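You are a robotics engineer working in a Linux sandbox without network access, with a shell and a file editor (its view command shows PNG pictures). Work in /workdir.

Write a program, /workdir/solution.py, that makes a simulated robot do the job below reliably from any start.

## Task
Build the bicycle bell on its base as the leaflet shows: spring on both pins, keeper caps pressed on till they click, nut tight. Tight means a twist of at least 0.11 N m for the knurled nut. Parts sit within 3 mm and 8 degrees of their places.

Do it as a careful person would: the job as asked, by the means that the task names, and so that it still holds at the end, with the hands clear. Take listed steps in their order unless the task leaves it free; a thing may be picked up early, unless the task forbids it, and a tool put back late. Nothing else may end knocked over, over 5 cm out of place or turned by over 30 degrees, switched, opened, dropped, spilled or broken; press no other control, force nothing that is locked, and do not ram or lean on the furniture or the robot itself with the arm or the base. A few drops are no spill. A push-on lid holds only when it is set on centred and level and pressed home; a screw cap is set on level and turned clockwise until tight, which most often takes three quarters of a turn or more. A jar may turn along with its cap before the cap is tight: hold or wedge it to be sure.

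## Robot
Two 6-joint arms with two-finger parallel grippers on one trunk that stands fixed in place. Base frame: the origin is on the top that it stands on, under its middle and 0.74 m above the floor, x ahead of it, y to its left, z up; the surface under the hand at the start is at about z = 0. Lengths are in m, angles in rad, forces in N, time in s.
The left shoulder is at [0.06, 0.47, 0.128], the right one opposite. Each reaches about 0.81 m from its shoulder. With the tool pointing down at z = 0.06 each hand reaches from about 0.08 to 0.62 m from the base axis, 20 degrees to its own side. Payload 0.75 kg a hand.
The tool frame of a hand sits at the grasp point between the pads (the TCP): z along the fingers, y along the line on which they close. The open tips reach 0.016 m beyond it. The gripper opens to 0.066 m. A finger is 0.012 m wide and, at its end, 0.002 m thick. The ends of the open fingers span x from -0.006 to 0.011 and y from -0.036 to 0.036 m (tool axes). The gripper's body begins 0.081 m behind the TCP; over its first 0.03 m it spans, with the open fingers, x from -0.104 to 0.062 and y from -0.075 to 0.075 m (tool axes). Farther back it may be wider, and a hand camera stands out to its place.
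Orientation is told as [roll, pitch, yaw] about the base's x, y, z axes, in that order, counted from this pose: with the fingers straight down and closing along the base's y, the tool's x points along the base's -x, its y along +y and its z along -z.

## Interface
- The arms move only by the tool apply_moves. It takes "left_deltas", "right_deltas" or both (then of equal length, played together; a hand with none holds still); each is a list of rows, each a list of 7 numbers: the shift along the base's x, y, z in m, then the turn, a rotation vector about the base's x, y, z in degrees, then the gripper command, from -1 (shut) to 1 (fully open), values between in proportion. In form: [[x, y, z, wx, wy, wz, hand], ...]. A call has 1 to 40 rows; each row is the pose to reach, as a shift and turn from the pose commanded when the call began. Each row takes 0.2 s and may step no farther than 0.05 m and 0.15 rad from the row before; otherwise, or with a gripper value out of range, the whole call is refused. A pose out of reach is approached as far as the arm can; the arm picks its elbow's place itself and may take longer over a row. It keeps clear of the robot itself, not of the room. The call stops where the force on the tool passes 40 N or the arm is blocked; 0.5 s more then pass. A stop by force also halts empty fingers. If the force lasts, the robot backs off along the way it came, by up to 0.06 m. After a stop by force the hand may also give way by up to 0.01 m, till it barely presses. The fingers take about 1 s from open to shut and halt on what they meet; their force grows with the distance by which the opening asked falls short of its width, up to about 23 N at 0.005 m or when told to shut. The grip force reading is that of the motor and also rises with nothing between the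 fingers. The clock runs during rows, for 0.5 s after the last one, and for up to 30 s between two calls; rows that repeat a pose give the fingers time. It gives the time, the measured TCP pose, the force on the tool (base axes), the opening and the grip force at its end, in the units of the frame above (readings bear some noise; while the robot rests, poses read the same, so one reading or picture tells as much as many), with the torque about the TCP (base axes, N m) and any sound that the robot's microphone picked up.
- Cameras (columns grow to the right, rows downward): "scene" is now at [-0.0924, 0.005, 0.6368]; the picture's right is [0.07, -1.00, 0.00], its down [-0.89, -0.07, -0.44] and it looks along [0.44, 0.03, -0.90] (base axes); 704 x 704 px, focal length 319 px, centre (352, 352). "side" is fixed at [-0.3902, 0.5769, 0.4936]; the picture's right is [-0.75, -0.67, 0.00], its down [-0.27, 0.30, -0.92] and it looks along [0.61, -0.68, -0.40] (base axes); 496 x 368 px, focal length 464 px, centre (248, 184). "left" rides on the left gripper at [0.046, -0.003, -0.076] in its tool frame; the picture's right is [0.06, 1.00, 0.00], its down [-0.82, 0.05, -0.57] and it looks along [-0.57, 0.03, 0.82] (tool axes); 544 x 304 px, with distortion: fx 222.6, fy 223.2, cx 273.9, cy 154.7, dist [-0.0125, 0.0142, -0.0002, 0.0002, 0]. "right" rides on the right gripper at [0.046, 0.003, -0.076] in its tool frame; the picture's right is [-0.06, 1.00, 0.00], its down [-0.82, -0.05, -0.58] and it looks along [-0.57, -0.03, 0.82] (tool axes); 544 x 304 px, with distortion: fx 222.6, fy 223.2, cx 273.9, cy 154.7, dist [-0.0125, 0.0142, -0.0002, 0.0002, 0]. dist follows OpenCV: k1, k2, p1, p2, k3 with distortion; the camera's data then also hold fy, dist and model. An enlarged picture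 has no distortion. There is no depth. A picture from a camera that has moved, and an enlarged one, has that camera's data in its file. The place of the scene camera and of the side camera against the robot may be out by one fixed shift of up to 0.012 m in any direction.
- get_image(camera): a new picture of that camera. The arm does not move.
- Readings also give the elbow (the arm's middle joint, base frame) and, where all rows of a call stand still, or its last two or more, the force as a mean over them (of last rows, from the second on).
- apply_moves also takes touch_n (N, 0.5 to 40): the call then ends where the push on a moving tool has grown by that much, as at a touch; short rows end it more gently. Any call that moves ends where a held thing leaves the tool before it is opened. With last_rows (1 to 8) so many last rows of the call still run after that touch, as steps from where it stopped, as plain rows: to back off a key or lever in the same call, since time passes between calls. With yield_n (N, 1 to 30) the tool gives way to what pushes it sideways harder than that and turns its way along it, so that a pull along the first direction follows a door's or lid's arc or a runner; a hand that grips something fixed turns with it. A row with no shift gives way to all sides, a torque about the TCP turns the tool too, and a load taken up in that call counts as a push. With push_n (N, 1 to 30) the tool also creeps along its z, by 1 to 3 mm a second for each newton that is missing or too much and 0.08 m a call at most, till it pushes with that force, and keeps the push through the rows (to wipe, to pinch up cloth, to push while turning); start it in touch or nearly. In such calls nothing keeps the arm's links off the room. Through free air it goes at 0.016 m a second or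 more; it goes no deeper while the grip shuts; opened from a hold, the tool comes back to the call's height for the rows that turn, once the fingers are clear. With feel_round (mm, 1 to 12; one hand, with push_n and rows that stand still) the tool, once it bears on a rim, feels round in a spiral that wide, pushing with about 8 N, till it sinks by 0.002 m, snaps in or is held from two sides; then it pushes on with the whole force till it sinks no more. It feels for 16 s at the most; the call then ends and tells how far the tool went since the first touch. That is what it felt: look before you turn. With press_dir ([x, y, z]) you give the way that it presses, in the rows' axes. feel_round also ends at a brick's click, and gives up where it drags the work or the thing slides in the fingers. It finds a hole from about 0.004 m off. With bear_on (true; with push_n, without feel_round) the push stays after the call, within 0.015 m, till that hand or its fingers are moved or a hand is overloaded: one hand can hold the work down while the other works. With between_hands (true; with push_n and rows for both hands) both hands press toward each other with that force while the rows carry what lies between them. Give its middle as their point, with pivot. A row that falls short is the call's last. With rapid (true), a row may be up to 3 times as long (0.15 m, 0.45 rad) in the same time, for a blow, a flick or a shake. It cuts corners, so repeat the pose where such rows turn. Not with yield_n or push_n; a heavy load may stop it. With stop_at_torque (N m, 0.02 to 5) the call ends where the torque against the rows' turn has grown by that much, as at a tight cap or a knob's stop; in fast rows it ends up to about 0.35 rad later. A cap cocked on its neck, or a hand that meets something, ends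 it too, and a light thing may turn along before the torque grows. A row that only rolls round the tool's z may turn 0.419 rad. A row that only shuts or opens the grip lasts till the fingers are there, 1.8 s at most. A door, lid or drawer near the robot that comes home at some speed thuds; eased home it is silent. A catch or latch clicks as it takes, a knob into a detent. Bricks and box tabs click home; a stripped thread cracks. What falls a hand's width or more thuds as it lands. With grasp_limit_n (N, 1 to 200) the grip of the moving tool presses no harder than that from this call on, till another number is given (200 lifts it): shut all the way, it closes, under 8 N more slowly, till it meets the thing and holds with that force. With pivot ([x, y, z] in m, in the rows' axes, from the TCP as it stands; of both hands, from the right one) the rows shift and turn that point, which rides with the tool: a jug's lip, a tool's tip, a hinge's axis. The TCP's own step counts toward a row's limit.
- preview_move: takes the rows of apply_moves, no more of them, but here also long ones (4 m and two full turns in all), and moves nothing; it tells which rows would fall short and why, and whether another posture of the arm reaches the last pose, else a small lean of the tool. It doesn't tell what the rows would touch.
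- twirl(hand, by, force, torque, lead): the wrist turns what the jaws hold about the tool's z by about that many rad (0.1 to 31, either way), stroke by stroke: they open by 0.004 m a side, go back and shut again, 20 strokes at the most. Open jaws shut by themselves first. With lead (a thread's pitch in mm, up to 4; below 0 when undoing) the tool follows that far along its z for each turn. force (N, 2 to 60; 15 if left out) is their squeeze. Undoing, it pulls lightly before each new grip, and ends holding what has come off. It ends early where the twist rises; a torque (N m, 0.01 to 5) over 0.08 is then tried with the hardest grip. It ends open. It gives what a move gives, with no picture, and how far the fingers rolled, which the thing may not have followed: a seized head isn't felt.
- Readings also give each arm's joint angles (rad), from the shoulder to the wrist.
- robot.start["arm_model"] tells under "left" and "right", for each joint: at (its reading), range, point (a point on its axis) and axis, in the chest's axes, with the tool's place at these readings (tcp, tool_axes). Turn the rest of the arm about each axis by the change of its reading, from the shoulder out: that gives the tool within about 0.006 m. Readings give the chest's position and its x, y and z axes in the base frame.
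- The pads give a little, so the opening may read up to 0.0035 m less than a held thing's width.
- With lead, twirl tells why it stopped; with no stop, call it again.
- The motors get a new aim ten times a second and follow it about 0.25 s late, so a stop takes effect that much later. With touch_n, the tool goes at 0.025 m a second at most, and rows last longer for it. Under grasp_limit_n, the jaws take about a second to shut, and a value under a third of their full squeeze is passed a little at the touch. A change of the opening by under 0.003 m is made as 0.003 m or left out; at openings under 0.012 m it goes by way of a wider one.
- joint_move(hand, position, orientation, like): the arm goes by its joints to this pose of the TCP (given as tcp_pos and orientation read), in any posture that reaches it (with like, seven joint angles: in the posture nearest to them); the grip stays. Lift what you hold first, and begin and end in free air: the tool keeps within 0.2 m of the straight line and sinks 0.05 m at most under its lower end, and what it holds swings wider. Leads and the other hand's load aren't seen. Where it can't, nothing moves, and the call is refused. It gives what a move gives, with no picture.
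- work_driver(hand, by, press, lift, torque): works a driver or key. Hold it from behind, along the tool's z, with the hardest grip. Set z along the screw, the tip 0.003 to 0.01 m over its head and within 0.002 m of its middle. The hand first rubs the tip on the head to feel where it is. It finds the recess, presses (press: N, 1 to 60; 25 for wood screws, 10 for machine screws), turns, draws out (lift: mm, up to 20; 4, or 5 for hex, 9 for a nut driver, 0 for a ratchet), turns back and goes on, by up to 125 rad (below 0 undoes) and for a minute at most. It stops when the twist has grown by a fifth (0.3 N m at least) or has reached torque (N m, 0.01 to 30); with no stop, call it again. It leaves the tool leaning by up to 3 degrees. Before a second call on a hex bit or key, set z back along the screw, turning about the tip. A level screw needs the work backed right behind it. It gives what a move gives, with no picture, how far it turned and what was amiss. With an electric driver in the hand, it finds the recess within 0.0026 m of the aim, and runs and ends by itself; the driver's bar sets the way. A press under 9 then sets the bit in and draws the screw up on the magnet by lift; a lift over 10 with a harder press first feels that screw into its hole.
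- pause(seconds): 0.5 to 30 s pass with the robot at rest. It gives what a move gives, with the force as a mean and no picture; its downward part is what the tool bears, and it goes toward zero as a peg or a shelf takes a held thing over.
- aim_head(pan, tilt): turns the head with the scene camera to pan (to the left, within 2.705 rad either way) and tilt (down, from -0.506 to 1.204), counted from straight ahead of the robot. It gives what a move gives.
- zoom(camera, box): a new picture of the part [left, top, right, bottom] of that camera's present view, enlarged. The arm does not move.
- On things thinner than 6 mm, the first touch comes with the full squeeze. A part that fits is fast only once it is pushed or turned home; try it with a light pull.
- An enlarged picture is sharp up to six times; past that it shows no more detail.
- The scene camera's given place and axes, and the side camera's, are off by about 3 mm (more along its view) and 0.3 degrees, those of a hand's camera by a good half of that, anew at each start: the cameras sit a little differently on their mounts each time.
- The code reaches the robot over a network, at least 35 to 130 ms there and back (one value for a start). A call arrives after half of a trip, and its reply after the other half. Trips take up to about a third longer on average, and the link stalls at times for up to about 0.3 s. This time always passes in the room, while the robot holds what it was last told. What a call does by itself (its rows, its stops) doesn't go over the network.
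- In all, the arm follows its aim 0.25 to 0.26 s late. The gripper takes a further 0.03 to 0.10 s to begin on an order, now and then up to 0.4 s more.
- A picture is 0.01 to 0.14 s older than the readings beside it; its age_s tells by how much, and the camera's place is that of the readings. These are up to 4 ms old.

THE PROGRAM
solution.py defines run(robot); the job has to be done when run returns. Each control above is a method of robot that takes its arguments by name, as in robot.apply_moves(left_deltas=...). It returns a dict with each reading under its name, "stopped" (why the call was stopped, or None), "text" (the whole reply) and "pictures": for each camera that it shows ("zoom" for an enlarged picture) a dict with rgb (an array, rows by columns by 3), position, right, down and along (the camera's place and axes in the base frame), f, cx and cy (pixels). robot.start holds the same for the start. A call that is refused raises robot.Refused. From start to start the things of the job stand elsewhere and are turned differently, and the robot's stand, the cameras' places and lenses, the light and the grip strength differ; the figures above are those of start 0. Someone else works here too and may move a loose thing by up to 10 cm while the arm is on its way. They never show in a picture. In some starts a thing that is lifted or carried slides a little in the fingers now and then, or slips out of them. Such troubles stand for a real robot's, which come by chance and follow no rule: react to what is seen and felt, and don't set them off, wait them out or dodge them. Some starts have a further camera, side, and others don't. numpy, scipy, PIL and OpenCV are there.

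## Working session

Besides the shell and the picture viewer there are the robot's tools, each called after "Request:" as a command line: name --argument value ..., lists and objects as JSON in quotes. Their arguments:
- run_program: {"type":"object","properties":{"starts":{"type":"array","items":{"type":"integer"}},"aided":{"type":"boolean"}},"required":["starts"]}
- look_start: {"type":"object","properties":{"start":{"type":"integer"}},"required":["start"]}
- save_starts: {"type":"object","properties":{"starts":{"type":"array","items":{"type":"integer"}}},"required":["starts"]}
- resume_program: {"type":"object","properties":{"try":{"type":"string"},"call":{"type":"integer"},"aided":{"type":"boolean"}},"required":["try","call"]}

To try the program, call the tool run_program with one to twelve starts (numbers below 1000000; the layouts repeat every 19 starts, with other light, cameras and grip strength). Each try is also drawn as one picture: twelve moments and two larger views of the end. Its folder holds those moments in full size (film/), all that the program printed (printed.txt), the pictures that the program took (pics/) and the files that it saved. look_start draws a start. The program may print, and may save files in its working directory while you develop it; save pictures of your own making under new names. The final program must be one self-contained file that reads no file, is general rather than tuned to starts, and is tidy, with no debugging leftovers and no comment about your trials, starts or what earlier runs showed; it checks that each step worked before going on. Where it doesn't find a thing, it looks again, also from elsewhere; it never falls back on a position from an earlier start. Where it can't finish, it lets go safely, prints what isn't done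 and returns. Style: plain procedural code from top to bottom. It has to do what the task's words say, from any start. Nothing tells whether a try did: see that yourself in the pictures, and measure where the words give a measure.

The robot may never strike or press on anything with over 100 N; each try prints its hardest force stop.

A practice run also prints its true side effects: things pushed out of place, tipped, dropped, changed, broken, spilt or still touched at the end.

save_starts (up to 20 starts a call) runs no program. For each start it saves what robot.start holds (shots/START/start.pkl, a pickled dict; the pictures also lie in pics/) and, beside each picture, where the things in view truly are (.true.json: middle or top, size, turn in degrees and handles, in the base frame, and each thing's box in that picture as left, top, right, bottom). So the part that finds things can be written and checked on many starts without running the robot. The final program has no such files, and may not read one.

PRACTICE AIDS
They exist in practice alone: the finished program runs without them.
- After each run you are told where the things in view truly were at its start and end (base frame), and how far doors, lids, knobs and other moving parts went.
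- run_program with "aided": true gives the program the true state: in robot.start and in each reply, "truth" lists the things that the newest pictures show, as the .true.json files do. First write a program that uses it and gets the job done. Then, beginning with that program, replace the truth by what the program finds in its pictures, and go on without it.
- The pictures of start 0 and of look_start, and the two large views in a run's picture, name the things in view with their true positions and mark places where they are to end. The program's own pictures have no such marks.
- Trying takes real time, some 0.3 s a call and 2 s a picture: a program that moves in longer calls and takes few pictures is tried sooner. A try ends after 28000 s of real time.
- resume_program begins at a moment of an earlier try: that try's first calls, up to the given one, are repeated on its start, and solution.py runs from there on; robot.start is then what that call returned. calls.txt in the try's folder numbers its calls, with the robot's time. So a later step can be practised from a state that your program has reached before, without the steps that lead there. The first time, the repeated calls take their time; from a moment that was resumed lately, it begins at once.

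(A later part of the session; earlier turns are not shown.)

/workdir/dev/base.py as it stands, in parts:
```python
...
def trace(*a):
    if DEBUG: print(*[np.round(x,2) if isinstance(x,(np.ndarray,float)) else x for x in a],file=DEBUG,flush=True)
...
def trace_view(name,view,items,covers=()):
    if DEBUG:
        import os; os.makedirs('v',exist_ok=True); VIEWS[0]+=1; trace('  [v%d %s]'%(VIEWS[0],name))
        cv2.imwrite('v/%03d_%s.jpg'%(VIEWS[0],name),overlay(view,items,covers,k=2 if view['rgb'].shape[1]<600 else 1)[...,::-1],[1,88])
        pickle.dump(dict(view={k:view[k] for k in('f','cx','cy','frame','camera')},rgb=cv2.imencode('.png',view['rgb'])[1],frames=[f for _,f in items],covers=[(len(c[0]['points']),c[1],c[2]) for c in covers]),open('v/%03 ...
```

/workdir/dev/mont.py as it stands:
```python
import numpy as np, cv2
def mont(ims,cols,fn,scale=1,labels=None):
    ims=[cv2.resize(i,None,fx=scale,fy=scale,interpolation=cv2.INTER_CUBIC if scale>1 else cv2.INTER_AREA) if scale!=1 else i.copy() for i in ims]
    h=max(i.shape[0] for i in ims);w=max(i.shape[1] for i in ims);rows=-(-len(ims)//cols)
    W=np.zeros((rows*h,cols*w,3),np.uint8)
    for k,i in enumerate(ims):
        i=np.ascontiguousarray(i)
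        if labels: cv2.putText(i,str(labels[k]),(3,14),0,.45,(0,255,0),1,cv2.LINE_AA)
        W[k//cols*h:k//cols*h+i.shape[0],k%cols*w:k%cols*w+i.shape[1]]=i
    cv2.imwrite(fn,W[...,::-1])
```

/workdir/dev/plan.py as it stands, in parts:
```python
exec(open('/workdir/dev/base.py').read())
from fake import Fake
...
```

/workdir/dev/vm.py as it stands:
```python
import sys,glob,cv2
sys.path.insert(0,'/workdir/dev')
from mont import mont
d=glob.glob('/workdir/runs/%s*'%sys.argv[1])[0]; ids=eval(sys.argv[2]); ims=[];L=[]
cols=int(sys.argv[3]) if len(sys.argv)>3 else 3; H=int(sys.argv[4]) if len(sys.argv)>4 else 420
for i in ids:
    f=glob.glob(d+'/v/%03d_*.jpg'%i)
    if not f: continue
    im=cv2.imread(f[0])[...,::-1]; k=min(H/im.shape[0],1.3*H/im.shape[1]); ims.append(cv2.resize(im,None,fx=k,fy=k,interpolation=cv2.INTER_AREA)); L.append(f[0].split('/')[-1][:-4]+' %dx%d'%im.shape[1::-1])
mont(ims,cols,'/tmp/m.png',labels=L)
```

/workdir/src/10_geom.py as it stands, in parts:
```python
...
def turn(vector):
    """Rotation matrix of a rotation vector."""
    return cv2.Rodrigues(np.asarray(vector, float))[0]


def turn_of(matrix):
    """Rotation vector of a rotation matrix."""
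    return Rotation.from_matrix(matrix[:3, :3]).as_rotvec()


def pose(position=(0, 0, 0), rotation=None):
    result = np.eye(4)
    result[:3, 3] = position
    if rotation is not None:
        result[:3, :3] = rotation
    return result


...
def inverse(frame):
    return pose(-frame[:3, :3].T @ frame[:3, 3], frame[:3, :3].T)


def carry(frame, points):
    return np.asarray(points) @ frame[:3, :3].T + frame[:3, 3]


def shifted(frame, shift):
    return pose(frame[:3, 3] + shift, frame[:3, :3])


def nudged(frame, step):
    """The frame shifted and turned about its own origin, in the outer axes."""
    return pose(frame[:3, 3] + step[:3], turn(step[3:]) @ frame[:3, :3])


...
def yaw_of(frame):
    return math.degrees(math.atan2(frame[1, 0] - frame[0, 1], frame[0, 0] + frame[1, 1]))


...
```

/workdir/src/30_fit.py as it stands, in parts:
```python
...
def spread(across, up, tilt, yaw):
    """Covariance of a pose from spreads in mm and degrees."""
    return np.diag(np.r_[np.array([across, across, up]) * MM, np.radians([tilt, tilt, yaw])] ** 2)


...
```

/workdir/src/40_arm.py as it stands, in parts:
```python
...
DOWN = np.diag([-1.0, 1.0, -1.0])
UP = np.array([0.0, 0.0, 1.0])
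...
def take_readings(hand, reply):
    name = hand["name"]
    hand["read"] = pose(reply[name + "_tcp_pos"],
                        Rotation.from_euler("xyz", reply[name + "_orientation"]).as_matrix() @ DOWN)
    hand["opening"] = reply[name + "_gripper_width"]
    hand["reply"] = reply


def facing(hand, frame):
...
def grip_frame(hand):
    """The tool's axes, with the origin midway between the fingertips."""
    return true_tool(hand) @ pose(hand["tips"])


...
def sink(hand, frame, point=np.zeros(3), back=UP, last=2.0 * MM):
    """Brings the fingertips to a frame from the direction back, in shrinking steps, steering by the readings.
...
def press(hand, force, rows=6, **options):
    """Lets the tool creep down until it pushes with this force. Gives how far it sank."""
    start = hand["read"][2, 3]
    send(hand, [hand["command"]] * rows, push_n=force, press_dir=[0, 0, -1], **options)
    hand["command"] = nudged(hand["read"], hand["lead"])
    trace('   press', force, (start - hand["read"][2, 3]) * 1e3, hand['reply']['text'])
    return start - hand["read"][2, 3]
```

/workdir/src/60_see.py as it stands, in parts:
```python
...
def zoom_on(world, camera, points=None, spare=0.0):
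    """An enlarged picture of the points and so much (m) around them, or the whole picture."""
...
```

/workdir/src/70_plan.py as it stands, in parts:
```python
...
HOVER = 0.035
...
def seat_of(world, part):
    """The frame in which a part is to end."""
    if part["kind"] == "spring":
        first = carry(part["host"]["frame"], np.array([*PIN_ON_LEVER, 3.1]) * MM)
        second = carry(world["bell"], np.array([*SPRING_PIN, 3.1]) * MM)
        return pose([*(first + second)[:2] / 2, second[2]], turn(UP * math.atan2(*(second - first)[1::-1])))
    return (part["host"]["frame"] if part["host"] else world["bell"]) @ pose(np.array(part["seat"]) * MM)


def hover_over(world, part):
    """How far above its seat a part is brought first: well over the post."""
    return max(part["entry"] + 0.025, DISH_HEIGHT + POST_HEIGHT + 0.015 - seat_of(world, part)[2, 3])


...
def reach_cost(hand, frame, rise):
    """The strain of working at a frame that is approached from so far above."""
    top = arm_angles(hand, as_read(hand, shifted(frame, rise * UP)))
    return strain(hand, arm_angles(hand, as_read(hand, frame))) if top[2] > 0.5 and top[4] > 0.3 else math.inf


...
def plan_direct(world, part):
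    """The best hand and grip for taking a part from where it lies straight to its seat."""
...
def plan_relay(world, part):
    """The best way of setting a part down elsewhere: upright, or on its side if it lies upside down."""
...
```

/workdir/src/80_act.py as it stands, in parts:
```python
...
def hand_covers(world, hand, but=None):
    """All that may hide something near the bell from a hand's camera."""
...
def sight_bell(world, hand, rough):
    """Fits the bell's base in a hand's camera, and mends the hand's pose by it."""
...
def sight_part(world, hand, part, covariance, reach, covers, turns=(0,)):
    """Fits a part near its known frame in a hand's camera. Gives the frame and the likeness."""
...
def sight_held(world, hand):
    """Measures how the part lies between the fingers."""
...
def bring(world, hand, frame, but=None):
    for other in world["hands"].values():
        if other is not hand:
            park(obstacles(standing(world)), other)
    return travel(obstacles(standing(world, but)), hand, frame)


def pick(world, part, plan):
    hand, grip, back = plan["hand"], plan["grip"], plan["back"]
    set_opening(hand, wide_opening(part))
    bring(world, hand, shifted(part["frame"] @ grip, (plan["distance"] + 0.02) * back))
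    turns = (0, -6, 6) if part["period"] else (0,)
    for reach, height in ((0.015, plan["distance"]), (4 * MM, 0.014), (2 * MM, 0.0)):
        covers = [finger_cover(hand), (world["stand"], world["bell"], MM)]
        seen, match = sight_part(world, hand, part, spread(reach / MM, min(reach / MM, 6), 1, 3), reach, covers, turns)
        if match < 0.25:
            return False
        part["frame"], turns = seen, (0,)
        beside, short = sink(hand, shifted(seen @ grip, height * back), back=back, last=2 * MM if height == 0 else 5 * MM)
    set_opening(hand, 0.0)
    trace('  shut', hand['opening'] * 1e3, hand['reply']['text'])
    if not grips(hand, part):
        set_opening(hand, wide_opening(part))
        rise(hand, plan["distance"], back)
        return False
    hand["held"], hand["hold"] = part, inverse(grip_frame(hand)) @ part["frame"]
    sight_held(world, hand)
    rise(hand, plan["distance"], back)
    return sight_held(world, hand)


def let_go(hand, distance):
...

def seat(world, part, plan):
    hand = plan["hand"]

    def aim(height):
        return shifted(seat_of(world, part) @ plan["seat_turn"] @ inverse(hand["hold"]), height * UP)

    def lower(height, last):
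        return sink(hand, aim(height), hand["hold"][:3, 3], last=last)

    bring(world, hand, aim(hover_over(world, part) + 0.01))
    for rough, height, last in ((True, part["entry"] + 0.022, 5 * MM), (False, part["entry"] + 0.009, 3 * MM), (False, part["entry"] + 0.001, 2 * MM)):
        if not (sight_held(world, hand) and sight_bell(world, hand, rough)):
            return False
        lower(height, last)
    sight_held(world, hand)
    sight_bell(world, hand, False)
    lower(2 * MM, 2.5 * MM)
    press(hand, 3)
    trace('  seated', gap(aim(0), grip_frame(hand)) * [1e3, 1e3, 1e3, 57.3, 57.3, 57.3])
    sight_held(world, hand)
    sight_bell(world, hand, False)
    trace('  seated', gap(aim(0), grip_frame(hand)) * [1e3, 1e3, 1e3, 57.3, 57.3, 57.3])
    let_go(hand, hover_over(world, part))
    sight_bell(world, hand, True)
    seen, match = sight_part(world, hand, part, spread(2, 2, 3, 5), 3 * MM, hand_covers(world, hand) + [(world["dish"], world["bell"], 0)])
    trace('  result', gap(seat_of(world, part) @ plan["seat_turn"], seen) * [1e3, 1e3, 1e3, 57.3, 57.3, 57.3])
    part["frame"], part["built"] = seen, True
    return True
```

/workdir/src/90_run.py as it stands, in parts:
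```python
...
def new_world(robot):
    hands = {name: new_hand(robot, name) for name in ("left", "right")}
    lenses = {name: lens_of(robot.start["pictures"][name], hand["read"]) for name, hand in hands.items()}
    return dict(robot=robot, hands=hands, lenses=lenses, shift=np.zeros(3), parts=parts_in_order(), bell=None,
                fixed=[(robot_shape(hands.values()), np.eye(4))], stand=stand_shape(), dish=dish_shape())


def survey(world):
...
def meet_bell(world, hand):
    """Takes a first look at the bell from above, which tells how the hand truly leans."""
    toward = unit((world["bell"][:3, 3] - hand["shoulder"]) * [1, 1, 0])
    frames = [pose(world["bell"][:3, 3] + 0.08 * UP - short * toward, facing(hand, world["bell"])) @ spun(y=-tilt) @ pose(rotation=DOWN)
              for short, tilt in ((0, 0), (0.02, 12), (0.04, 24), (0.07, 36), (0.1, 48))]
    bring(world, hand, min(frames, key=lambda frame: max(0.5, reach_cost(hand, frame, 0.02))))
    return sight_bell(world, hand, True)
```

```bash
cd /workdir; python - <<'EOF'
s=open('src/40_arm.py').read()
s=s.replace("""(start - hand["read"][2, 3]) * 1e3, hand['reply']['text'])""","""(start - hand["read"][2, 3]) * 1e3, hand['reply'][hand['name'] + '_ft_force'])""")
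s=s.replace('''    hand["reply"] = reply
''','''    hand["reply"] = reply
    trace_reply(reply)
''')
open('src/40_arm.py','w').write(s)
s=open('src/70_plan.py').read()
s=s.replace('''    return (part["host"]["frame"] if part["host"] else world["bell"]) @ pose(np.array(part["seat"]) * MM)
''','''    host = part["host"]["frame"] if part["host"] else world["bell"]
    return pose(carry(host, np.array(part["seat"]) * MM), turn(UP * math.radians(yaw_of(host))))
''')
open('src/70_plan.py','w').write(s)
s=open('src/80_act.py').read()
s=s.replace("""hand['opening'] * 1e3, hand['reply']['text'])""","""hand['opening'] * 1e3)""")
i=s.index('def seat(world')
s=s[:i]+'''def sight_built(world, hand, part, loosely):
    """Measures a part that sits on the bell."""
    covers = hand_covers(world, hand, part) + [(world["dish"], world["bell"], 0)]
    covariance, reach = (spread(2, 2, 3, 6), 4 * MM) if loosely else (spread(0.5, 0.5, 0.7, 2), 1.5 * MM)
    turns = (0, -6, 6) if loosely and part["period"] > 90 else (0,)
    seen, match = sight_part(world, hand, part, covariance, reach, covers, turns)
    if match > 0.25:
        part["frame"] = seen
    return match > 0.25


def seat(world, part, plan):
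    hand, entry, kind = plan["hand"], part["entry"], part["kind"]

    def aim(height):
        return shifted(seat_of(world, part) @ plan["seat_turn"] @ inverse(hand["hold"]), height * UP)

    def lower(height, last):
        return sink(hand, aim(height), hand["hold"][:3, 3], last=last)

    def look(rough):
        held, based = sight_held(world, hand), sight_bell(world, hand, rough)
        if part["host"]:
            sight_built(world, hand, part["host"], rough)
        trace('  at', gap(aim(0), grip_frame(hand)) * [1e3, 1e3, 1e3, 57.3, 57.3, 57.3])
        return held and based

    hover = aim(hover_over(world, part) + 0.005)
    bring(world, hand, hover)
    if kind == "dome":
        sight_held(world, hand)
        sides = [shifted(hover, side * 0.075 * hover[:3, 1] + 0.02 * UP) for side in (1, -1)]
        bring(world, hand, min(sides, key=lambda frame: reach_cost(hand, frame, 0)))
        sight_bell(world, hand, True)
        bring(world, hand, aim(hover_over(world, part)))
        lower(entry + 0.002, 2 * MM)
        trace_view('domeheld', zoom_on(world, hand['name']), [(world['stand'], world['bell'])], hand_covers(world, hand))
    else:
        for rough, height, last in ((True, entry + 0.014, 4 * MM), (False, entry + 0.002, 2 * MM)):
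            look(rough)
            lower(height, last)
        look(False)
    if kind == "nut":
        lower(entry - MM, 2 * MM)
        press(hand, 3)
        look(False)
        for _ in range(5):
            take_readings(hand, world["robot"].twirl(hand=hand["name"], by=31, force=15, torque=0.15, lead=0.8))
            trace_view('twirl', zoom_on(world, hand['name'], world['bell'][:3, 3] + 0.04 * UP, 0.03), [])
            trace('twirl', hand['reply']['stopped'], grip_frame(hand)[:3, 3] * 1e3)
            if hand["reply"]["stopped"]:
                break
        hand["command"] = nudged(hand["read"], hand["lead"])
    elif kind == "cap":
        lower(entry - 2 * MM, 2 * MM)
        press(hand, 28, 10)
    else:
        lower(0.3 * MM, 2.5 * MM)
    trace('  seated', gap(aim(0), grip_frame(hand)) * [1e3, 1e3, 1e3, 57.3, 57.3, 57.3])
    let_go(hand, hover_over(world, part))
    sight_bell(world, hand, True)
    sight_built(world, hand, part, True)
    trace('  result', gap(seat_of(world, part) @ plan["seat_turn"], part['frame']) * [1e3, 1e3, 1e3, 57.3, 57.3, 57.3])
    part["built"] = True
    return True


def put_down(world, part, plan):
    hand = plan["hand"]
    frame = plan["place"] @ inverse(hand["hold"])
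    bring(world, hand, shifted(frame, HOVER * UP))
    sink(hand, shifted(frame, 4 * MM * UP), last=4 * MM)
    press(hand, 2, 8)
    let_go(hand, HOVER)
    return True
'''
open('src/80_act.py','w').write(s)
EOF
cat >> dev/base.py <<'EOF'
def trace_reply(reply):
    if DEBUG:
        L=[l for l in reply.get('text','').split('\n') if not l.startswith(('left_','right_','clock','chest','head pan','left joints allow','right joints allow')) and l.strip()]
        if L or reply.get('stopped'): trace('  REPLY',reply.get('stopped'),' | '.join(L)[:600])
class Count:
    def __init__(s,r,n=0): s.r=r; s.start=r.start; s.Refused=r.Refused; s.n=n
    def __getattr__(s,n):
        def f(**k):
            s.n+=1; return getattr(s.r,n)(**k)
        return f
def checkpoint(w,label,extra=None):
    r=w['robot']; w['robot']=None
    for h in w['hands'].values(): h['robot']=None; h['reply']={k:v for k,v in h['reply'].items() if k!='pictures'}
    pickle.dump((w,extra),open('ck_%d.pkl'%r.n,'wb')); w['robot']=r
    for h in w['hands'].values(): h['robot']=r
    trace('#### checkpoint',r.n,label,'t=%.0f'%(time.time()-T0))
def restore(robot,run,n):
    w,extra=pickle.load(open(glob.glob('/workdir/runs/%s_*/ck_%d.pkl'%(run,n))[0],'rb')); w['robot']=Count(robot,n)
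    for h in w['hands'].values(): h['robot']=w['robot']
    return w
T0=time.time()
EOF
cat > solution.py <<'EOF'
exec(open('/workdir/dev/base.py').read())
RESUME=None
def run(robot):
    global DEBUG
    DEBUG=open('dbg.txt','w')
    if RESUME: w=restore(robot,*RESUME)
    else:
        w=new_world(Count(robot)); survey(w)
        for h in w['hands'].values(): meet_bell(w,h)
    for p in w['parts']:
        if p['built']: continue
        checkpoint(w,p['name'])
        c,pl=plan_direct(w,p)
        if not pl:
            c,pl=plan_relay(w,p); trace('== relay',p['name'],c,pl['hand']['name'])
            if not pick(w,p,pl): break
            put_down(w,p,pl); c,pl=plan_direct(w,p)
        trace('== plan',p['name'],c,pl['hand']['name'],np.degrees(turn_of(pl['grip'][:3,:3]@DOWN.T)))
        if not pick(w,p,pl): break
        if not seat(w,p,pl): break
    print('time',time.time()-T0)
EOF
```

```text
(no output)
```

Request:
run_program --starts '[16,18]' --aided true

```text
start 16: the program ran to its end; ended at 122 s after 128 calls; force stops 0; side effects: bl spring is still touched; picture: runs/016_start16/film.png
truly, at the start (base frame, m): thumb lever middle [0.246, 0.211, 0.032], turned -73.0 degrees; return spring middle [0.281, 0.12, 0.025], turned -73.0 degrees; step gear middle [0.159, 0.193, 0.027], turned -73.0 degrees; bell rotor middle [0.135, -0.067, 0.013], turned 154.0 degrees; striker ring middle [0.208, -0.17, 0.025], turned -78.0 degrees; striker ring middle [0.22, -0.224, 0.025], turned -78.0 degrees; bell dome middle [0.082, -0.146, 0.018], turned -90.0 degrees; keeper cap middle [0.231, -0.273, 0.024], turned -78.0 degrees; keeper cap middle [0.24, -0.317, 0.024], turned -78.0 degrees; knurled nut middle [0.187, -0.408,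 0.007], turned 100.0 degrees; dome board middle [0.277, -0.227, 0.013], turned -78.0 degrees; gear board middle [0.223, 0.155, 0.016], turned -73.0 degrees; leaflet middle [0.551, -0.099, 0.133], turned -77.0 degrees
truly, at the end (base frame, m): thumb lever middle [0.211, 0.021, 0.087], turned -90.0 degrees; return spring middle [0.283, 0.12, 0.061], turned -74.0 degrees; step gear middle [0.16, 0.193, 0.027], turned -73.0 degrees; bell rotor middle [0.135, -0.067, 0.013], turned 154.0 degrees; striker ring middle [0.208, -0.17, 0.025], turned -78.0 degrees; striker ring middle [0.22, -0.224, 0.025], turned -78.0 degrees; bell dome middle [0.082, -0.146, 0.018], turned -90.0 degrees; keeper cap middle [0.231, -0.273, 0.024], turned -78.0 degrees; keeper cap middle [0.24, -0.317, 0.024], turned -78.0 degrees; knurled nut middle [0.187, -0.408, 0.007], turned 100.0 degrees; gear board middle [0.223, 0.155, 0.016], turned -73.0 degrees; dome board middle [0.277, -0.227, 0.013], turned -78.0 degrees; leaflet middle [0.551, -0.099, 0.133], turned -77.0 degrees; stock pack middle [0.622, -0.57, 0.03], turned -98.0 degrees
time 100.68142104148865

start 18: the program ran to its end; ended at 627 s after 659 calls; force stops 0; side effects: none; picture: runs/016_start18/film.png
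truly, at the start (base frame, m): thumb lever middle [0.269, 0.217, 0.032], turned -118.0 degrees; return spring middle [0.23, 0.127, 0.025], turned -118.0 degrees; step gear middle [0.195, 0.265, 0.027], turned -118.0 degrees; bell rotor middle [0.141, -0.071, 0.013], turned -170.0 degrees; striker ring middle [0.062, -0.16, 0.025], turned -100.0 degrees; striker ring middle [0.052, -0.214, 0.025], turned -100.0 degrees; bell dome middle [0.247, -0.11, 0.018], turned 92.0 degrees; keeper cap middle [0.043, -0.264, 0.024], turned -100.0 degrees; keeper cap middle [0.035, -0.308, 0.024], turned -100.0 degrees; knurled nut middle [0.153, -0.338, 0.021], turned -91.0 degrees; leaflet middle [0.496, 0.025, 0.133], turned -96.0 degrees; gear board middle [0.213, 0.193, 0.016], turned -118.0 degrees; dome board middle [0.103, -0.239, 0.013], turned -100.0 degrees
truly, at the end (base frame, m): thumb lever middle [0.161, 0.07, 0.087], turned -88.0 degrees; bell rotor middle [0.17, 0.04, 0.091], turned -100.0 degrees; striker ring middle [0.166, 0.019, 0.093], turned -61.0 degrees; striker ring middle [0.174, 0.061, 0.093], turned 12.0 degrees; bell dome middle [0.169, 0.04, 0.106], turned -109.0 degrees; keeper cap middle [0.167, 0.019, 0.1], turned 116.0 degrees; keeper cap middle [0.174, 0.06, 0.1], turned 29.0 degrees; knurled nut middle [0.153, -0.338, 0.021], turned -91.0 degrees; leaflet middle [0.496, 0.025, 0.133], turned -96.0 degrees; dome board middle [0.103, -0.239, 0.013], turned -100.0 degrees; gear board middle [0.214, 0.191, 0.016], turned -118.0 degrees; stock pack middle [0.572, -0.52, 0.03], turned -98.0 degrees
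time 617.0324075222015
```

```bash
cd /workdir; grep -v "sink\|rise\|  hand " runs/016_start16/dbg.txt | tail -22; echo; grep -v "sink\|rise\|  hand \|travel\|  stand\|\[v.*stand\|\[v.*dish" runs/016_start18/dbg.txt | tr -s ' ' | awk '/checkpoint/{f=1} f' | paste -sd' ' | sed 's/####/\n####/g; s/ part / /g'
```

```text
  open [-0.07  0.14 -0.4 ]
  [v19 stand]
  stand 0.67 [-0.44 -0.09  0.02  0.03  0.01 -0.34]
  [v20 dish]
  dish 0.7 [ 0.02 -0.07  0.05 -0.    0.02 -0.03]
  [v21 lever]
  part lever 0.52 [ 0.14  0.01 -0.26 -1.47 -2.53 -0.3 ]
  result [-0.05  0.3  -0.45 -1.6  -2.41 -0.15]
#### checkpoint 100 spring t=85
== plan spring 1.69 left [ 18.43  26.2  175.33]
  travel left 0 0.02 3.0 [24.72 41.21]
  [v22 spring]
  part spring 0.6 [-3.32 -1.89  7.43 -0.53 -0.92  0.04]
  [v23 spring]
  part spring 0.59 [-0.08 -0.93  0.45 -0.12 -0.86  0.35]
  [v24 spring]
  part spring 0.58 [-0.02 -0.75  0.53 -0.19 -0.85  0.39]
  shut 5.5
  [v25 spring]
  part spring 0.19 [ 0.47 -0.97 -0.59 -1.16 -1.42  1.54]
  [v26 spring]
  part spring 0.12 [ 0.79  0.01 -0.55 -1.65 -0.02 -3.89]


#### checkpoint 41 lever t=44 == plan lever 0.11 left [ 0. 0. 165.]  [v7 lever]  lever 0.51 [-0.77 0.6 2.25 -0.11 -0.41 -1.36]  [v8 lever]  lever 0.63 [-0.3 -0.46 0.74 0.5 -0.15 0. ]  [v9 lever]  lever 0.6 [-0.32 0.09 0.05 0.03 0.06 -0.13]  shut 10.4  [v10 lever]  lever 0.54 [-0.1 0.18 -0.04 -1.9 0.83 0.11]  [v11 lever]  lever 0.63 [-0.1 -0.02 -0.25 -0.59 -0.07 -0.09]  [v12 lever]  lever 0.56 [ 0.34 -0.03 0.57 2.49 -0.15 0.32]  dish 0.74 [ 0.02 -0.03 -0.04 -0.02 -0.01 -0.01]  at [-1.97 0.36 88.56 3.05 -1.12 0.16]  [v15 lever]  lever 0.64 [ 0.19 -0.24 -0.38 0.1 0.42 0.5 ]  dish 0.72 [-0.98 0.2 -0.84 0.04 0.17 -0.66]  at [ 1.1 -0.03 23.5 -0.93 0.05 1.29]  [v17 lever]  lever 0.57 [-0.19 0.31 0.1 -0.01 0.16 0.25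]  dish 0.73 [-0.19 -0.06 0.24 -0.02 0.04 -0.05]  at [ 0.32 0.69 9.41 0.05 -0.01 -0.15]  seated [ 0.11 0.36 0.01 -0.06 0.02 -0.27]  open [-0.01 -0.14 -0.29]  dish 0.74 [-0.01 0.01 0.01 0.02 0.01 -0.03]  [v21 lever]  lever 0.62 [ 0.02 0.01 -0.67 -1.56 -1.59 0.19]  result [ 0.13 0.37 -0.65 -1.62 -1.58 -0.07] 
#### checkpoint 106 spring t=93 == plan spring 1.8 left [ 36.86 -15.17 -173.4 ]  [v22 spring]  spring 0.61 [-8.63 1.03 -2.54 0.03 -0.03 -1.91]  [v23 spring]  spring 0.56 [-0.35 -0.33 0.67 0.22 -0.05 -0.44]  [v24 spring]  spring 0.39 [ 0.33 -0.46 0.11 0.16 0.03 -2.49]  shut 5.0  [v25 spring]  spring 0.54 [ 0.33 -0.18 1.52 -0.45 1.06 -0.31]  [v26 spring]  spring 0.63 [0.03 0.4 0.13 1.48 0.68 0.08]  REPLY None left hand out of reach, approached as far as the arm can: row 33 (row 33: joint 5 at its end (1 is at the shoulder); short by 0.004 m and 0.035 rad)  [v27 spring]  spring 0.49 [ 0.13 0.04 0. 0.55 -0.94 0. ]  dish 0.74 [ 0.03 0.02 -0.56 0.17 1. 0.37]  [v30 lever]  lever 0.71 [ 0.22 -0.38 -1.34 0.24 -0.65 -0.08]  at [ 20.69 29.2 159.57 -6.07 -2.85 17.93]  REPLY None left hand out of reach, approached as far as the arm can: row 2 (row 2: joint 5 at its end (1 is at the shoulder); short by 0.017 m and 0.105 rad)  [v31 spring]  spring 0.42 [-0.63 0.22 0.17 -3.12 -1.14 -0.4 ]  dish 0.72 [-0.9 -0.04 0.22 -0.06 0.4 0.11]  [v33 lever]  lever 0.7 [ 0.12 0.18 -0.05 0.57 -0.28 -0.15]  at [ 13.95 21.78 150.31 -7.6 -3.03 11.53]  REPLY None left hand out of reach, approached as far as the arm can: row 1 (row 1: joint 5 at its end (1 is at the shoulder); short by 0.011 m and 0.07 rad)  [v34 spring]  spring 0.43 [ 0.23 -0.17 -0.9 2.33 -0.18 0.34]  dish 0.7 [ 0.17 -0.36 0.3 -0.07 0.12 -0.04]  [v36 lever]  lever 0.68 [ 0.01 0.04 -0.05 -0.15 -0.08 -0.06]  at [ 9.77 16.98 140.4 -3.93 -3.02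 8.95]  seated [ 0.17 0.08 0.04 -0.23 -0.1 -0.05]  open [ 0.04 -0.29 -0.18]  dish 0.62 [ 0.1 0.1 -0.37 -0.25 -0.38 -0.38]  [v39 spring]  spring 0.61 [ 1.95 -0.52 -1.65 1.4 -0.37 9.15]  result [ 2.12 -0.43 -1.61 1.18 -0.49 9.1 ] 
#### checkpoint 177 gear t=141 == plan gear 0.16 left [-8.57 9.89 81.5 ]  [v40 gear]  gear 0.51 [ 0.17 1.87 1.2 -0.95 -1.6 6. ]  [v41 gear]  gear 0.56 [-0.91 0.02 -0.36 0.59 1.42 -0.23]  [v42 gear]  gear 0.54 [-0.06 0.13 0.02 0.18 0.45 -0.22]  shut 23.4  [v43 gear]  gear 0.56 [-0.34 0.29 -0.24 0.73 -0.25 -0.29]  [v44 gear]  gear 0.54 [0.03 0.03 0.05 0.24 0.22 0.08]  [v45 gear]  gear 0.57 [ 0.15 -0.28 -0.2 -0.09 -0.07 -0.12]  dish 0.71 [-0.09 0.02 0.03 0.07 0.11 0.16]  at [ 1.06 -2.01 100.29 -0.29 -0.75 0.08]  [v48 gear]  gear 0.55 [-0.06 0.07 -0.21 -0.04 0.19 0. ]  dish 0.75 [-0.42 1.06 0.05 -0.04 0.16 -0.7 ]  at [-0.15 0.69 22.57 0.03 -0. 0.92]  [v50 gear]  gear 0.56 [-0.02 0.01 0.29 -0.31 -0.01 0.04]  dish 0.76 [ 0.02 -0.06 0.35 -0. 0.04 -0.12]  at [ 0.06 -0.07 11.32 -0.17 0.07 0.31]  seated [-0.15 -0.13 0.73 -0.05 0.11 0.23]  open [ 0.7 -0.09 -2.12]  dish 0.74 [-0.04 -0.01 -0.05 0.04 0.12 0.07]  [v54 gear]  gear 0.49 [ 0.76 -0.22 3.47 -0.94 -7.41 0.07]  result [ 0.6 -0.35 4.19 -1.01 -7.3 0.29] 
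#### checkpoint 239 rotor t=182 == plan rotor 0.27 right [ 15.69 4.2 -149.29]  [v55 rotor]  rotor 0.74 [-3.07 -0.02 -1.97 0.32 -0.48 -1.89]  [v56 rotor]  rotor 0.73 [ 1.13 -0.22 -0.15 0.01 -0.27 -0.43]  [v57 rotor]  rotor 0.73 [ 0.35 -0.33 -0.17 -0.09 -0.18 -0.26]  shut 12.6  [v58 rotor]  rotor 0.72 [ 0.39 -0.14 0.22 -0.07 -0.1 -0.47]  [v59 rotor]  rotor 0.69 [ 0.21 -0.26 -0.08 0.13 0.02 -0.05]  [v60 rotor]  rotor 0.64 [ 0.06 -0.14 0.4 -0.04 -0.15 -0.26]  dish 0.71 [-0.1 0.01 -1. 0.11 0.29 -0.07]  at [ 2.79 0.62 97.35 -1.54 -0.64 -1.58]  [v63 rotor]  rotor 0.64 [-0.1 0.02 -0.06 0.01 0.09 -0.07]  dish 0.68 [ 0.5 0.79 0.58 0.37 0.37 -0.65]  at [-1.21 -0.28 66.26 -0.46 0.01 0.69]  [v65 rotor]  rotor 0.64 [-0.02 -0.17 -0.19 -0.04 -0.08 -0.07]  dish 0.68 [-0.01 0.3 0.09 -0.02 -0.1 -0.23]  at [-0.34 -1.02 54.03 -0.15 0.29 0.15]  seated [ 0.75 0.8 0.53 0.47 -0.24 -0.5 ]  open [-2.03 -2.14 -1.81]  dish 0.68 [-0.05 -0.11 -0.45 0.19 0.18 -0.05]  [v69 rotor]  rotor 0.71 [-1.13 -1.17 -0.65 -0.43 0.15 -6.2 ]  result [-0.33 -0.25 -0.14 0.02 -0.12 -6.71] 
#### checkpoint 309 first ring t=254 == plan first ring 0.38 right [ 0. 0. 135.]  [v70 ring]  first ring 0.46 [-1. 3.25 -3.54 0.44 -0.4 0.03]  [v71 ring]  first ring 0.66 [-0.24 -0.58 2.18 -0.29 -0.67 -0.06]  [v72 ring]  first ring 0.62 [ 0.39 -0.16 -0.15 -0.01 0.05 -0. ]  shut 16.9  [v73 ring]  first ring 0.62 [ 0.66 -0.67 0.18 0.11 0.11 0. ]  [v74 ring]  first ring 0.66 [-0.16 -0.32 0.08 0.12 -0.05 -0. ]  [v75 ring]  first ring 0.69 [ 0.02 0.22 -0.2 -0.67 -0.5 0.04]  dish 0.62 [ 0.06 0.17 -0.68 0.5 -0.08 -0.3 ]  [v78 rotor]  rotor 0.7 [-0.01 0.07 0.03 -0.32 0.46 0.12]  at [-2.96 -2.9 85.43 -0.88 0.94 -0.16]  [v79 ring]  first ring 0.75 [-0.09 -0.16 -0.23 0.43 0.22 -0.03]  dish 0.54 [ 1.06 1.09 -0.03 -0.57 0.27 -0.93]  [v81 rotor]  rotor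 0.72 [-0.03 -0.05 0.21 0.29 -0.26 0.1 ]  at [ 0.28 -1.31 24.35 1.13 0.38 0.5 ]  [v82 ring]  first ring 0.74 [ 0.04 0.08 0.39 -0.02 -0.16 0.31]  dish 0.53 [ 0.14 0.13 -0.15 0.01 -0.04 -0.08]  [v84 rotor]  rotor 0.64 [ 0.05 0. -0.03 0.19 -0.22 0. ]  at [-0.42 0.11 10.66 -0.08 -0.03 0.22]  seated [-0.65 -0.05 -0.05 0.04 0.07 0.29]  open [ 0. 0.2 -0.6]  dish 0.63 [-0.08 -0.01 -0.41 -0.12 0.18 -0.29]  [v87 ring]  first ring 0.64 [ 0.24 -0.04 0.33 -0.08 0.34 -0.01]  result [-0.41 -0.09 0.29 -0.04 0.41 0.28] 
#### checkpoint 378 second ring t=319 == plan second ring 0.64 right [ 6.28 -10.88 59.77]  [v88 ring]  second ring 0.56 [-8.51 -3.52 -2.07 0.05 -0.78 0.02]  [v89 ring]  second ring 0.66 [ 0.23 -0.01 1.26 0.65 -0.25 0.09]  [v90 ring]  second ring 0.68 [ 0.04 -0.12 0.09 0.01 0.1 0.01]  shut 15.8  [v91 ring]  second ring 0.75 [ 0.46 0.06 0.07 0.05 -0.08 -0.09]  [v92 ring]  second ring 0.76 [ 0.19 0.11 -0.07 0.03 -0.05 -0.62]  [v93 ring]  second ring 0.78 [ 0.38 0.08 -1.31 -0.08 -0.17 0.24]  dish 0.76 [-0.01 -0.01 0.09 -0.01 0.03 0.14]  [v96 rotor]  rotor 0.68 [-0. -0.02 0.48 0.37 0.24 0.05]  at [-0.13 0.27 65.74 -1.95 0.69 -0.63]  [v97 ring]  second ring 0.75 [ 0.2 -0.14 0.13 0.13 -0.09 0.01]  dish 0.73 [ 0.63 0.17 -0.09 0.02 0.08 -0.5 ]  [v99 rotor]  rotor 0.65 [ 0.1 0.17 -0.06 0.21 -0.09 -0.32]  at [-1. -0.89 24.88 0.64 -0.23 0.69]  [v100 ring]  second ring 0.56 [-0.25 -0.17 0.42 -0.19 0.2 0.34]  dish 0.75 [ 0. 0.16 0.31 0.01 -0.04 -0.1 ]  [v102 rotor]  rotor 0.64 [-0.09 -0.15 -0.37 -0.11 -0. -0.06]  at [-0.17 0.35 11.38 -0.05 0.22 0.37]  seated [-0.08 0.73 0.69 -0.03 -0.08 -0.2 ]  open [-0.11 -1.18 -1.59]  dish 0.7 [-0.03 -0.08 0.09 -0.01 0. -0.06]  [v105 ring]  second ring 0.66 [-0.2 0.09 -0.68 -0.73 -0.01 -0.01]  result [-0.29 0.82 0.01 -0.76 -0.09 -0.21] 
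#### checkpoint 447 first cap t=400 == plan first cap 0.61 right [ 0. 0. -45.]  [v106 cap]  first cap 0.89 [-10.48 3.1 0.16 0.5 -0.74 0. ]  [v107 cap]  first cap 0.89 [ 0.01 -0.88 0.27 0.22 -0.49 -0.01]  [v108 cap]  first cap 0.89 [ 0.52 -0.34 -0.29 0.01 -0.23 -0.03]  shut 10.8  [v109 cap]  first cap 0.78 [ 0.97 -0.57 -0.05 -0.55 -0.68 -0.05]  [v110 cap]  first cap 0.78 [ 0.16 0.1 -0.11 0.05 -0.09 0. ]  [v111 cap]  first cap 0.66 [ 0.1 0.34 -0.02 0.2 -0.35 0.02]  dish 0.65 [-0.01 0.09 -0.43 0.44 -0.05 -0.29]  [v114 rotor]  rotor 0.67 [ 0.09 0.3 -0.68 -1.07 -0.06 0.39]  at [ 0.49 2.95 68.25 -1.74 1.8 -1.34]  [v115 cap]  first cap 0.71 [ 0.24 0.38 0.31 0.02 -0.02 0. ]  dish 0.54 [ 0.51 1.12 -0.29 -0.39 0.3 -0.68]  [v117 rotor]  rotor 0.66 [ 0.05 -0.33 0.5 0.27 -0.14 -0.28]  at [-0.12 -1.44 18.45 0.08 -0.33 0.98]  [v118 cap]  first cap 0.7 [-0.25 -0.2 -0.08 -0.14 0.09 -0. ]  dish 0.54 [-0.03 -0.08 -0.14 -0.01 -0.04 -0.19]  [v120 rotor]  rotor 0.68 [-0.14 -0.09 0.31 0.09 0.1 0.05]  at [ 0.32 -1.12 7.83 -0.53 0.41 -0.02]  REPLY None heard: snap  press 28 7.1 [-1.7, -6.7, 31.7]  seated [ 0.03 1.83 -3.16 1.68 0.03 0.05]  open [ 1.08 1.61 -0.12]  dish 0.61 [ 0.02 0.01 -0.42 -0.09 0.14 -0.24]  [v123 cap]  first cap 0.81 [-0.78 -0.97 2.76 -1.55 0.17 0.02]  result [-0.75 0.89 -0.41 0.14 0.2 0.07] 
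#### checkpoint 518 second cap t=474 == plan second cap 1.0 right [ 14.13 5.85 -134.39]  [v124 cap]  second cap 0.9 [-9.68 0.38 -0.65 0.33 -0.9 0.01]  [v125 cap]  second cap 0.89 [-0.16 -0.51 0.33 0.3 -0.3 0.03]  [v126 cap]  second cap 0.9 [ 0.27 -0.82 -0.07 -0.06 -0.26 -0.04]  shut 10.8  [v127 cap]  second cap 0.84 [-0.09 -0.48 0.06 0.6 -0.81 -1.07]  [v128 cap]  second cap 0.87 [-0.01 0.35 0.21 0.1 -0.01 -0.07]  [v129 cap]  second cap 0.77 [ 0.26 0.28 -0.48 0.33 -0.59 0.62]  dish 0.64 [-0.01 -0.08 -0.07 -0.09 0.1 0.09]  [v132 rotor]  rotor 0.57 [ 0.53 0.8 0.11 0.48 0.25 -3.56]  at [ 1.96 3.45 68.99 -0.48 -1.16 2.83]  [v133 cap]  second cap 0.73 [ 0.24 0.01 0.45 -0.01 0.01 -0. ]  dish 0.63 [ 0.69 0.57 0.45 0.42 -0.21 0.5 ]  [v135 rotor]  rotor 0.62 [ 0.05 -0.14 -0.04 -0.68 -0.28 -0.01]  at [-0.46 -0.2 19.34 -0.78 0.08 -0.29]  [v136 cap]  second cap 0.75 [-0.07 -0.08 0.02 -0.08 -0.02 0.02]  dish 0.62 [ 0.27 0.24 0.25 0.02 0.03 -0.07]  [v138 rotor]  rotor 0.61 [ 0.01 0.13 -0.05 0.07 0. 0.88]  at [-0.1 0.34 6.9 -0.16 0.31 -0.98]  REPLY None heard: snap  press 28 6.6 [-0.4, -7.2, 31.5]  seated [ 1.1 2.62 -2.51 2.68 -0.07 -0.83]  open [3.1 0.82 0.23]  dish 0.65 [-0.04 0. -0.12 0.18 0.03 -0.15]  [v141 cap]  second cap 0.89 [-0.63 -3.51 2.44 -2.52 0.06 -0. ]  result [ 0.45 -0.82 -0.12 0.15 -0.03 -0.84] 
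#### checkpoint 587 dome t=545 == plan dome 0.32 right [ 0. 0. 30.]  [v142 dome]  dome 0.64 [ 1.75 2.09 -1.19 -0.12 -0.09 0.22]  [v143 dome]  dome 0.6 [ 0.08 0.08 0.16 -0.16 -0.23 0.49]  [v144 dome]  dome 0.59 [ 0.66 0.01 0.66 0.07 -0.45 -0.33]  shut 21.6  [v145 dome]  dome 0.65 [ 0.35 -0.12 -0.44 -0.18 0.01 -1.57]  [v146 dome]  dome 0.65 [ 0.05 -0.05 -0.28 0.06 0.13 -0.5 ]  [v147 dome]  dome 0.61 [ 0.28 -0.05 0.56 0.11 -0.13 -0.06]  dish 0.65 [ 0.03 -0.1 0.08 -0.1 -0.09 -0. ]  [v150 domeheld]  seated [ 0.43 -0.06 2.02 1.61 -0.28 -0.02]  open [-1.55 0.22 -0.3 ]  dish 0.13 [ 1.48 0.2 -2.28 -0.09 -0.16 0.71]  [v153 dome]  dome 0.7 [-3.63 -1.7 3.18 -0.47 0.44 1.68]  result [-3.07 -1.06 5.2 1.14 0.18 1.66] 
#### checkpoint 654 nut t=607 == relay nut 1.4 left  [v154 nut]  nut 0.0 [0. 0. 0. 0. 0. 0.]
```

```bash
cd /workdir; python dev/vm.py 016_start18 "[24,26,34,39,50,54,69,141,147,150,153,154]" 3 400; cp /tmp/m.png /tmp/m1.png; python dev/vm.py 016_start16 "[22,24,25,26]" 2 500
```

```text
(no output)
```

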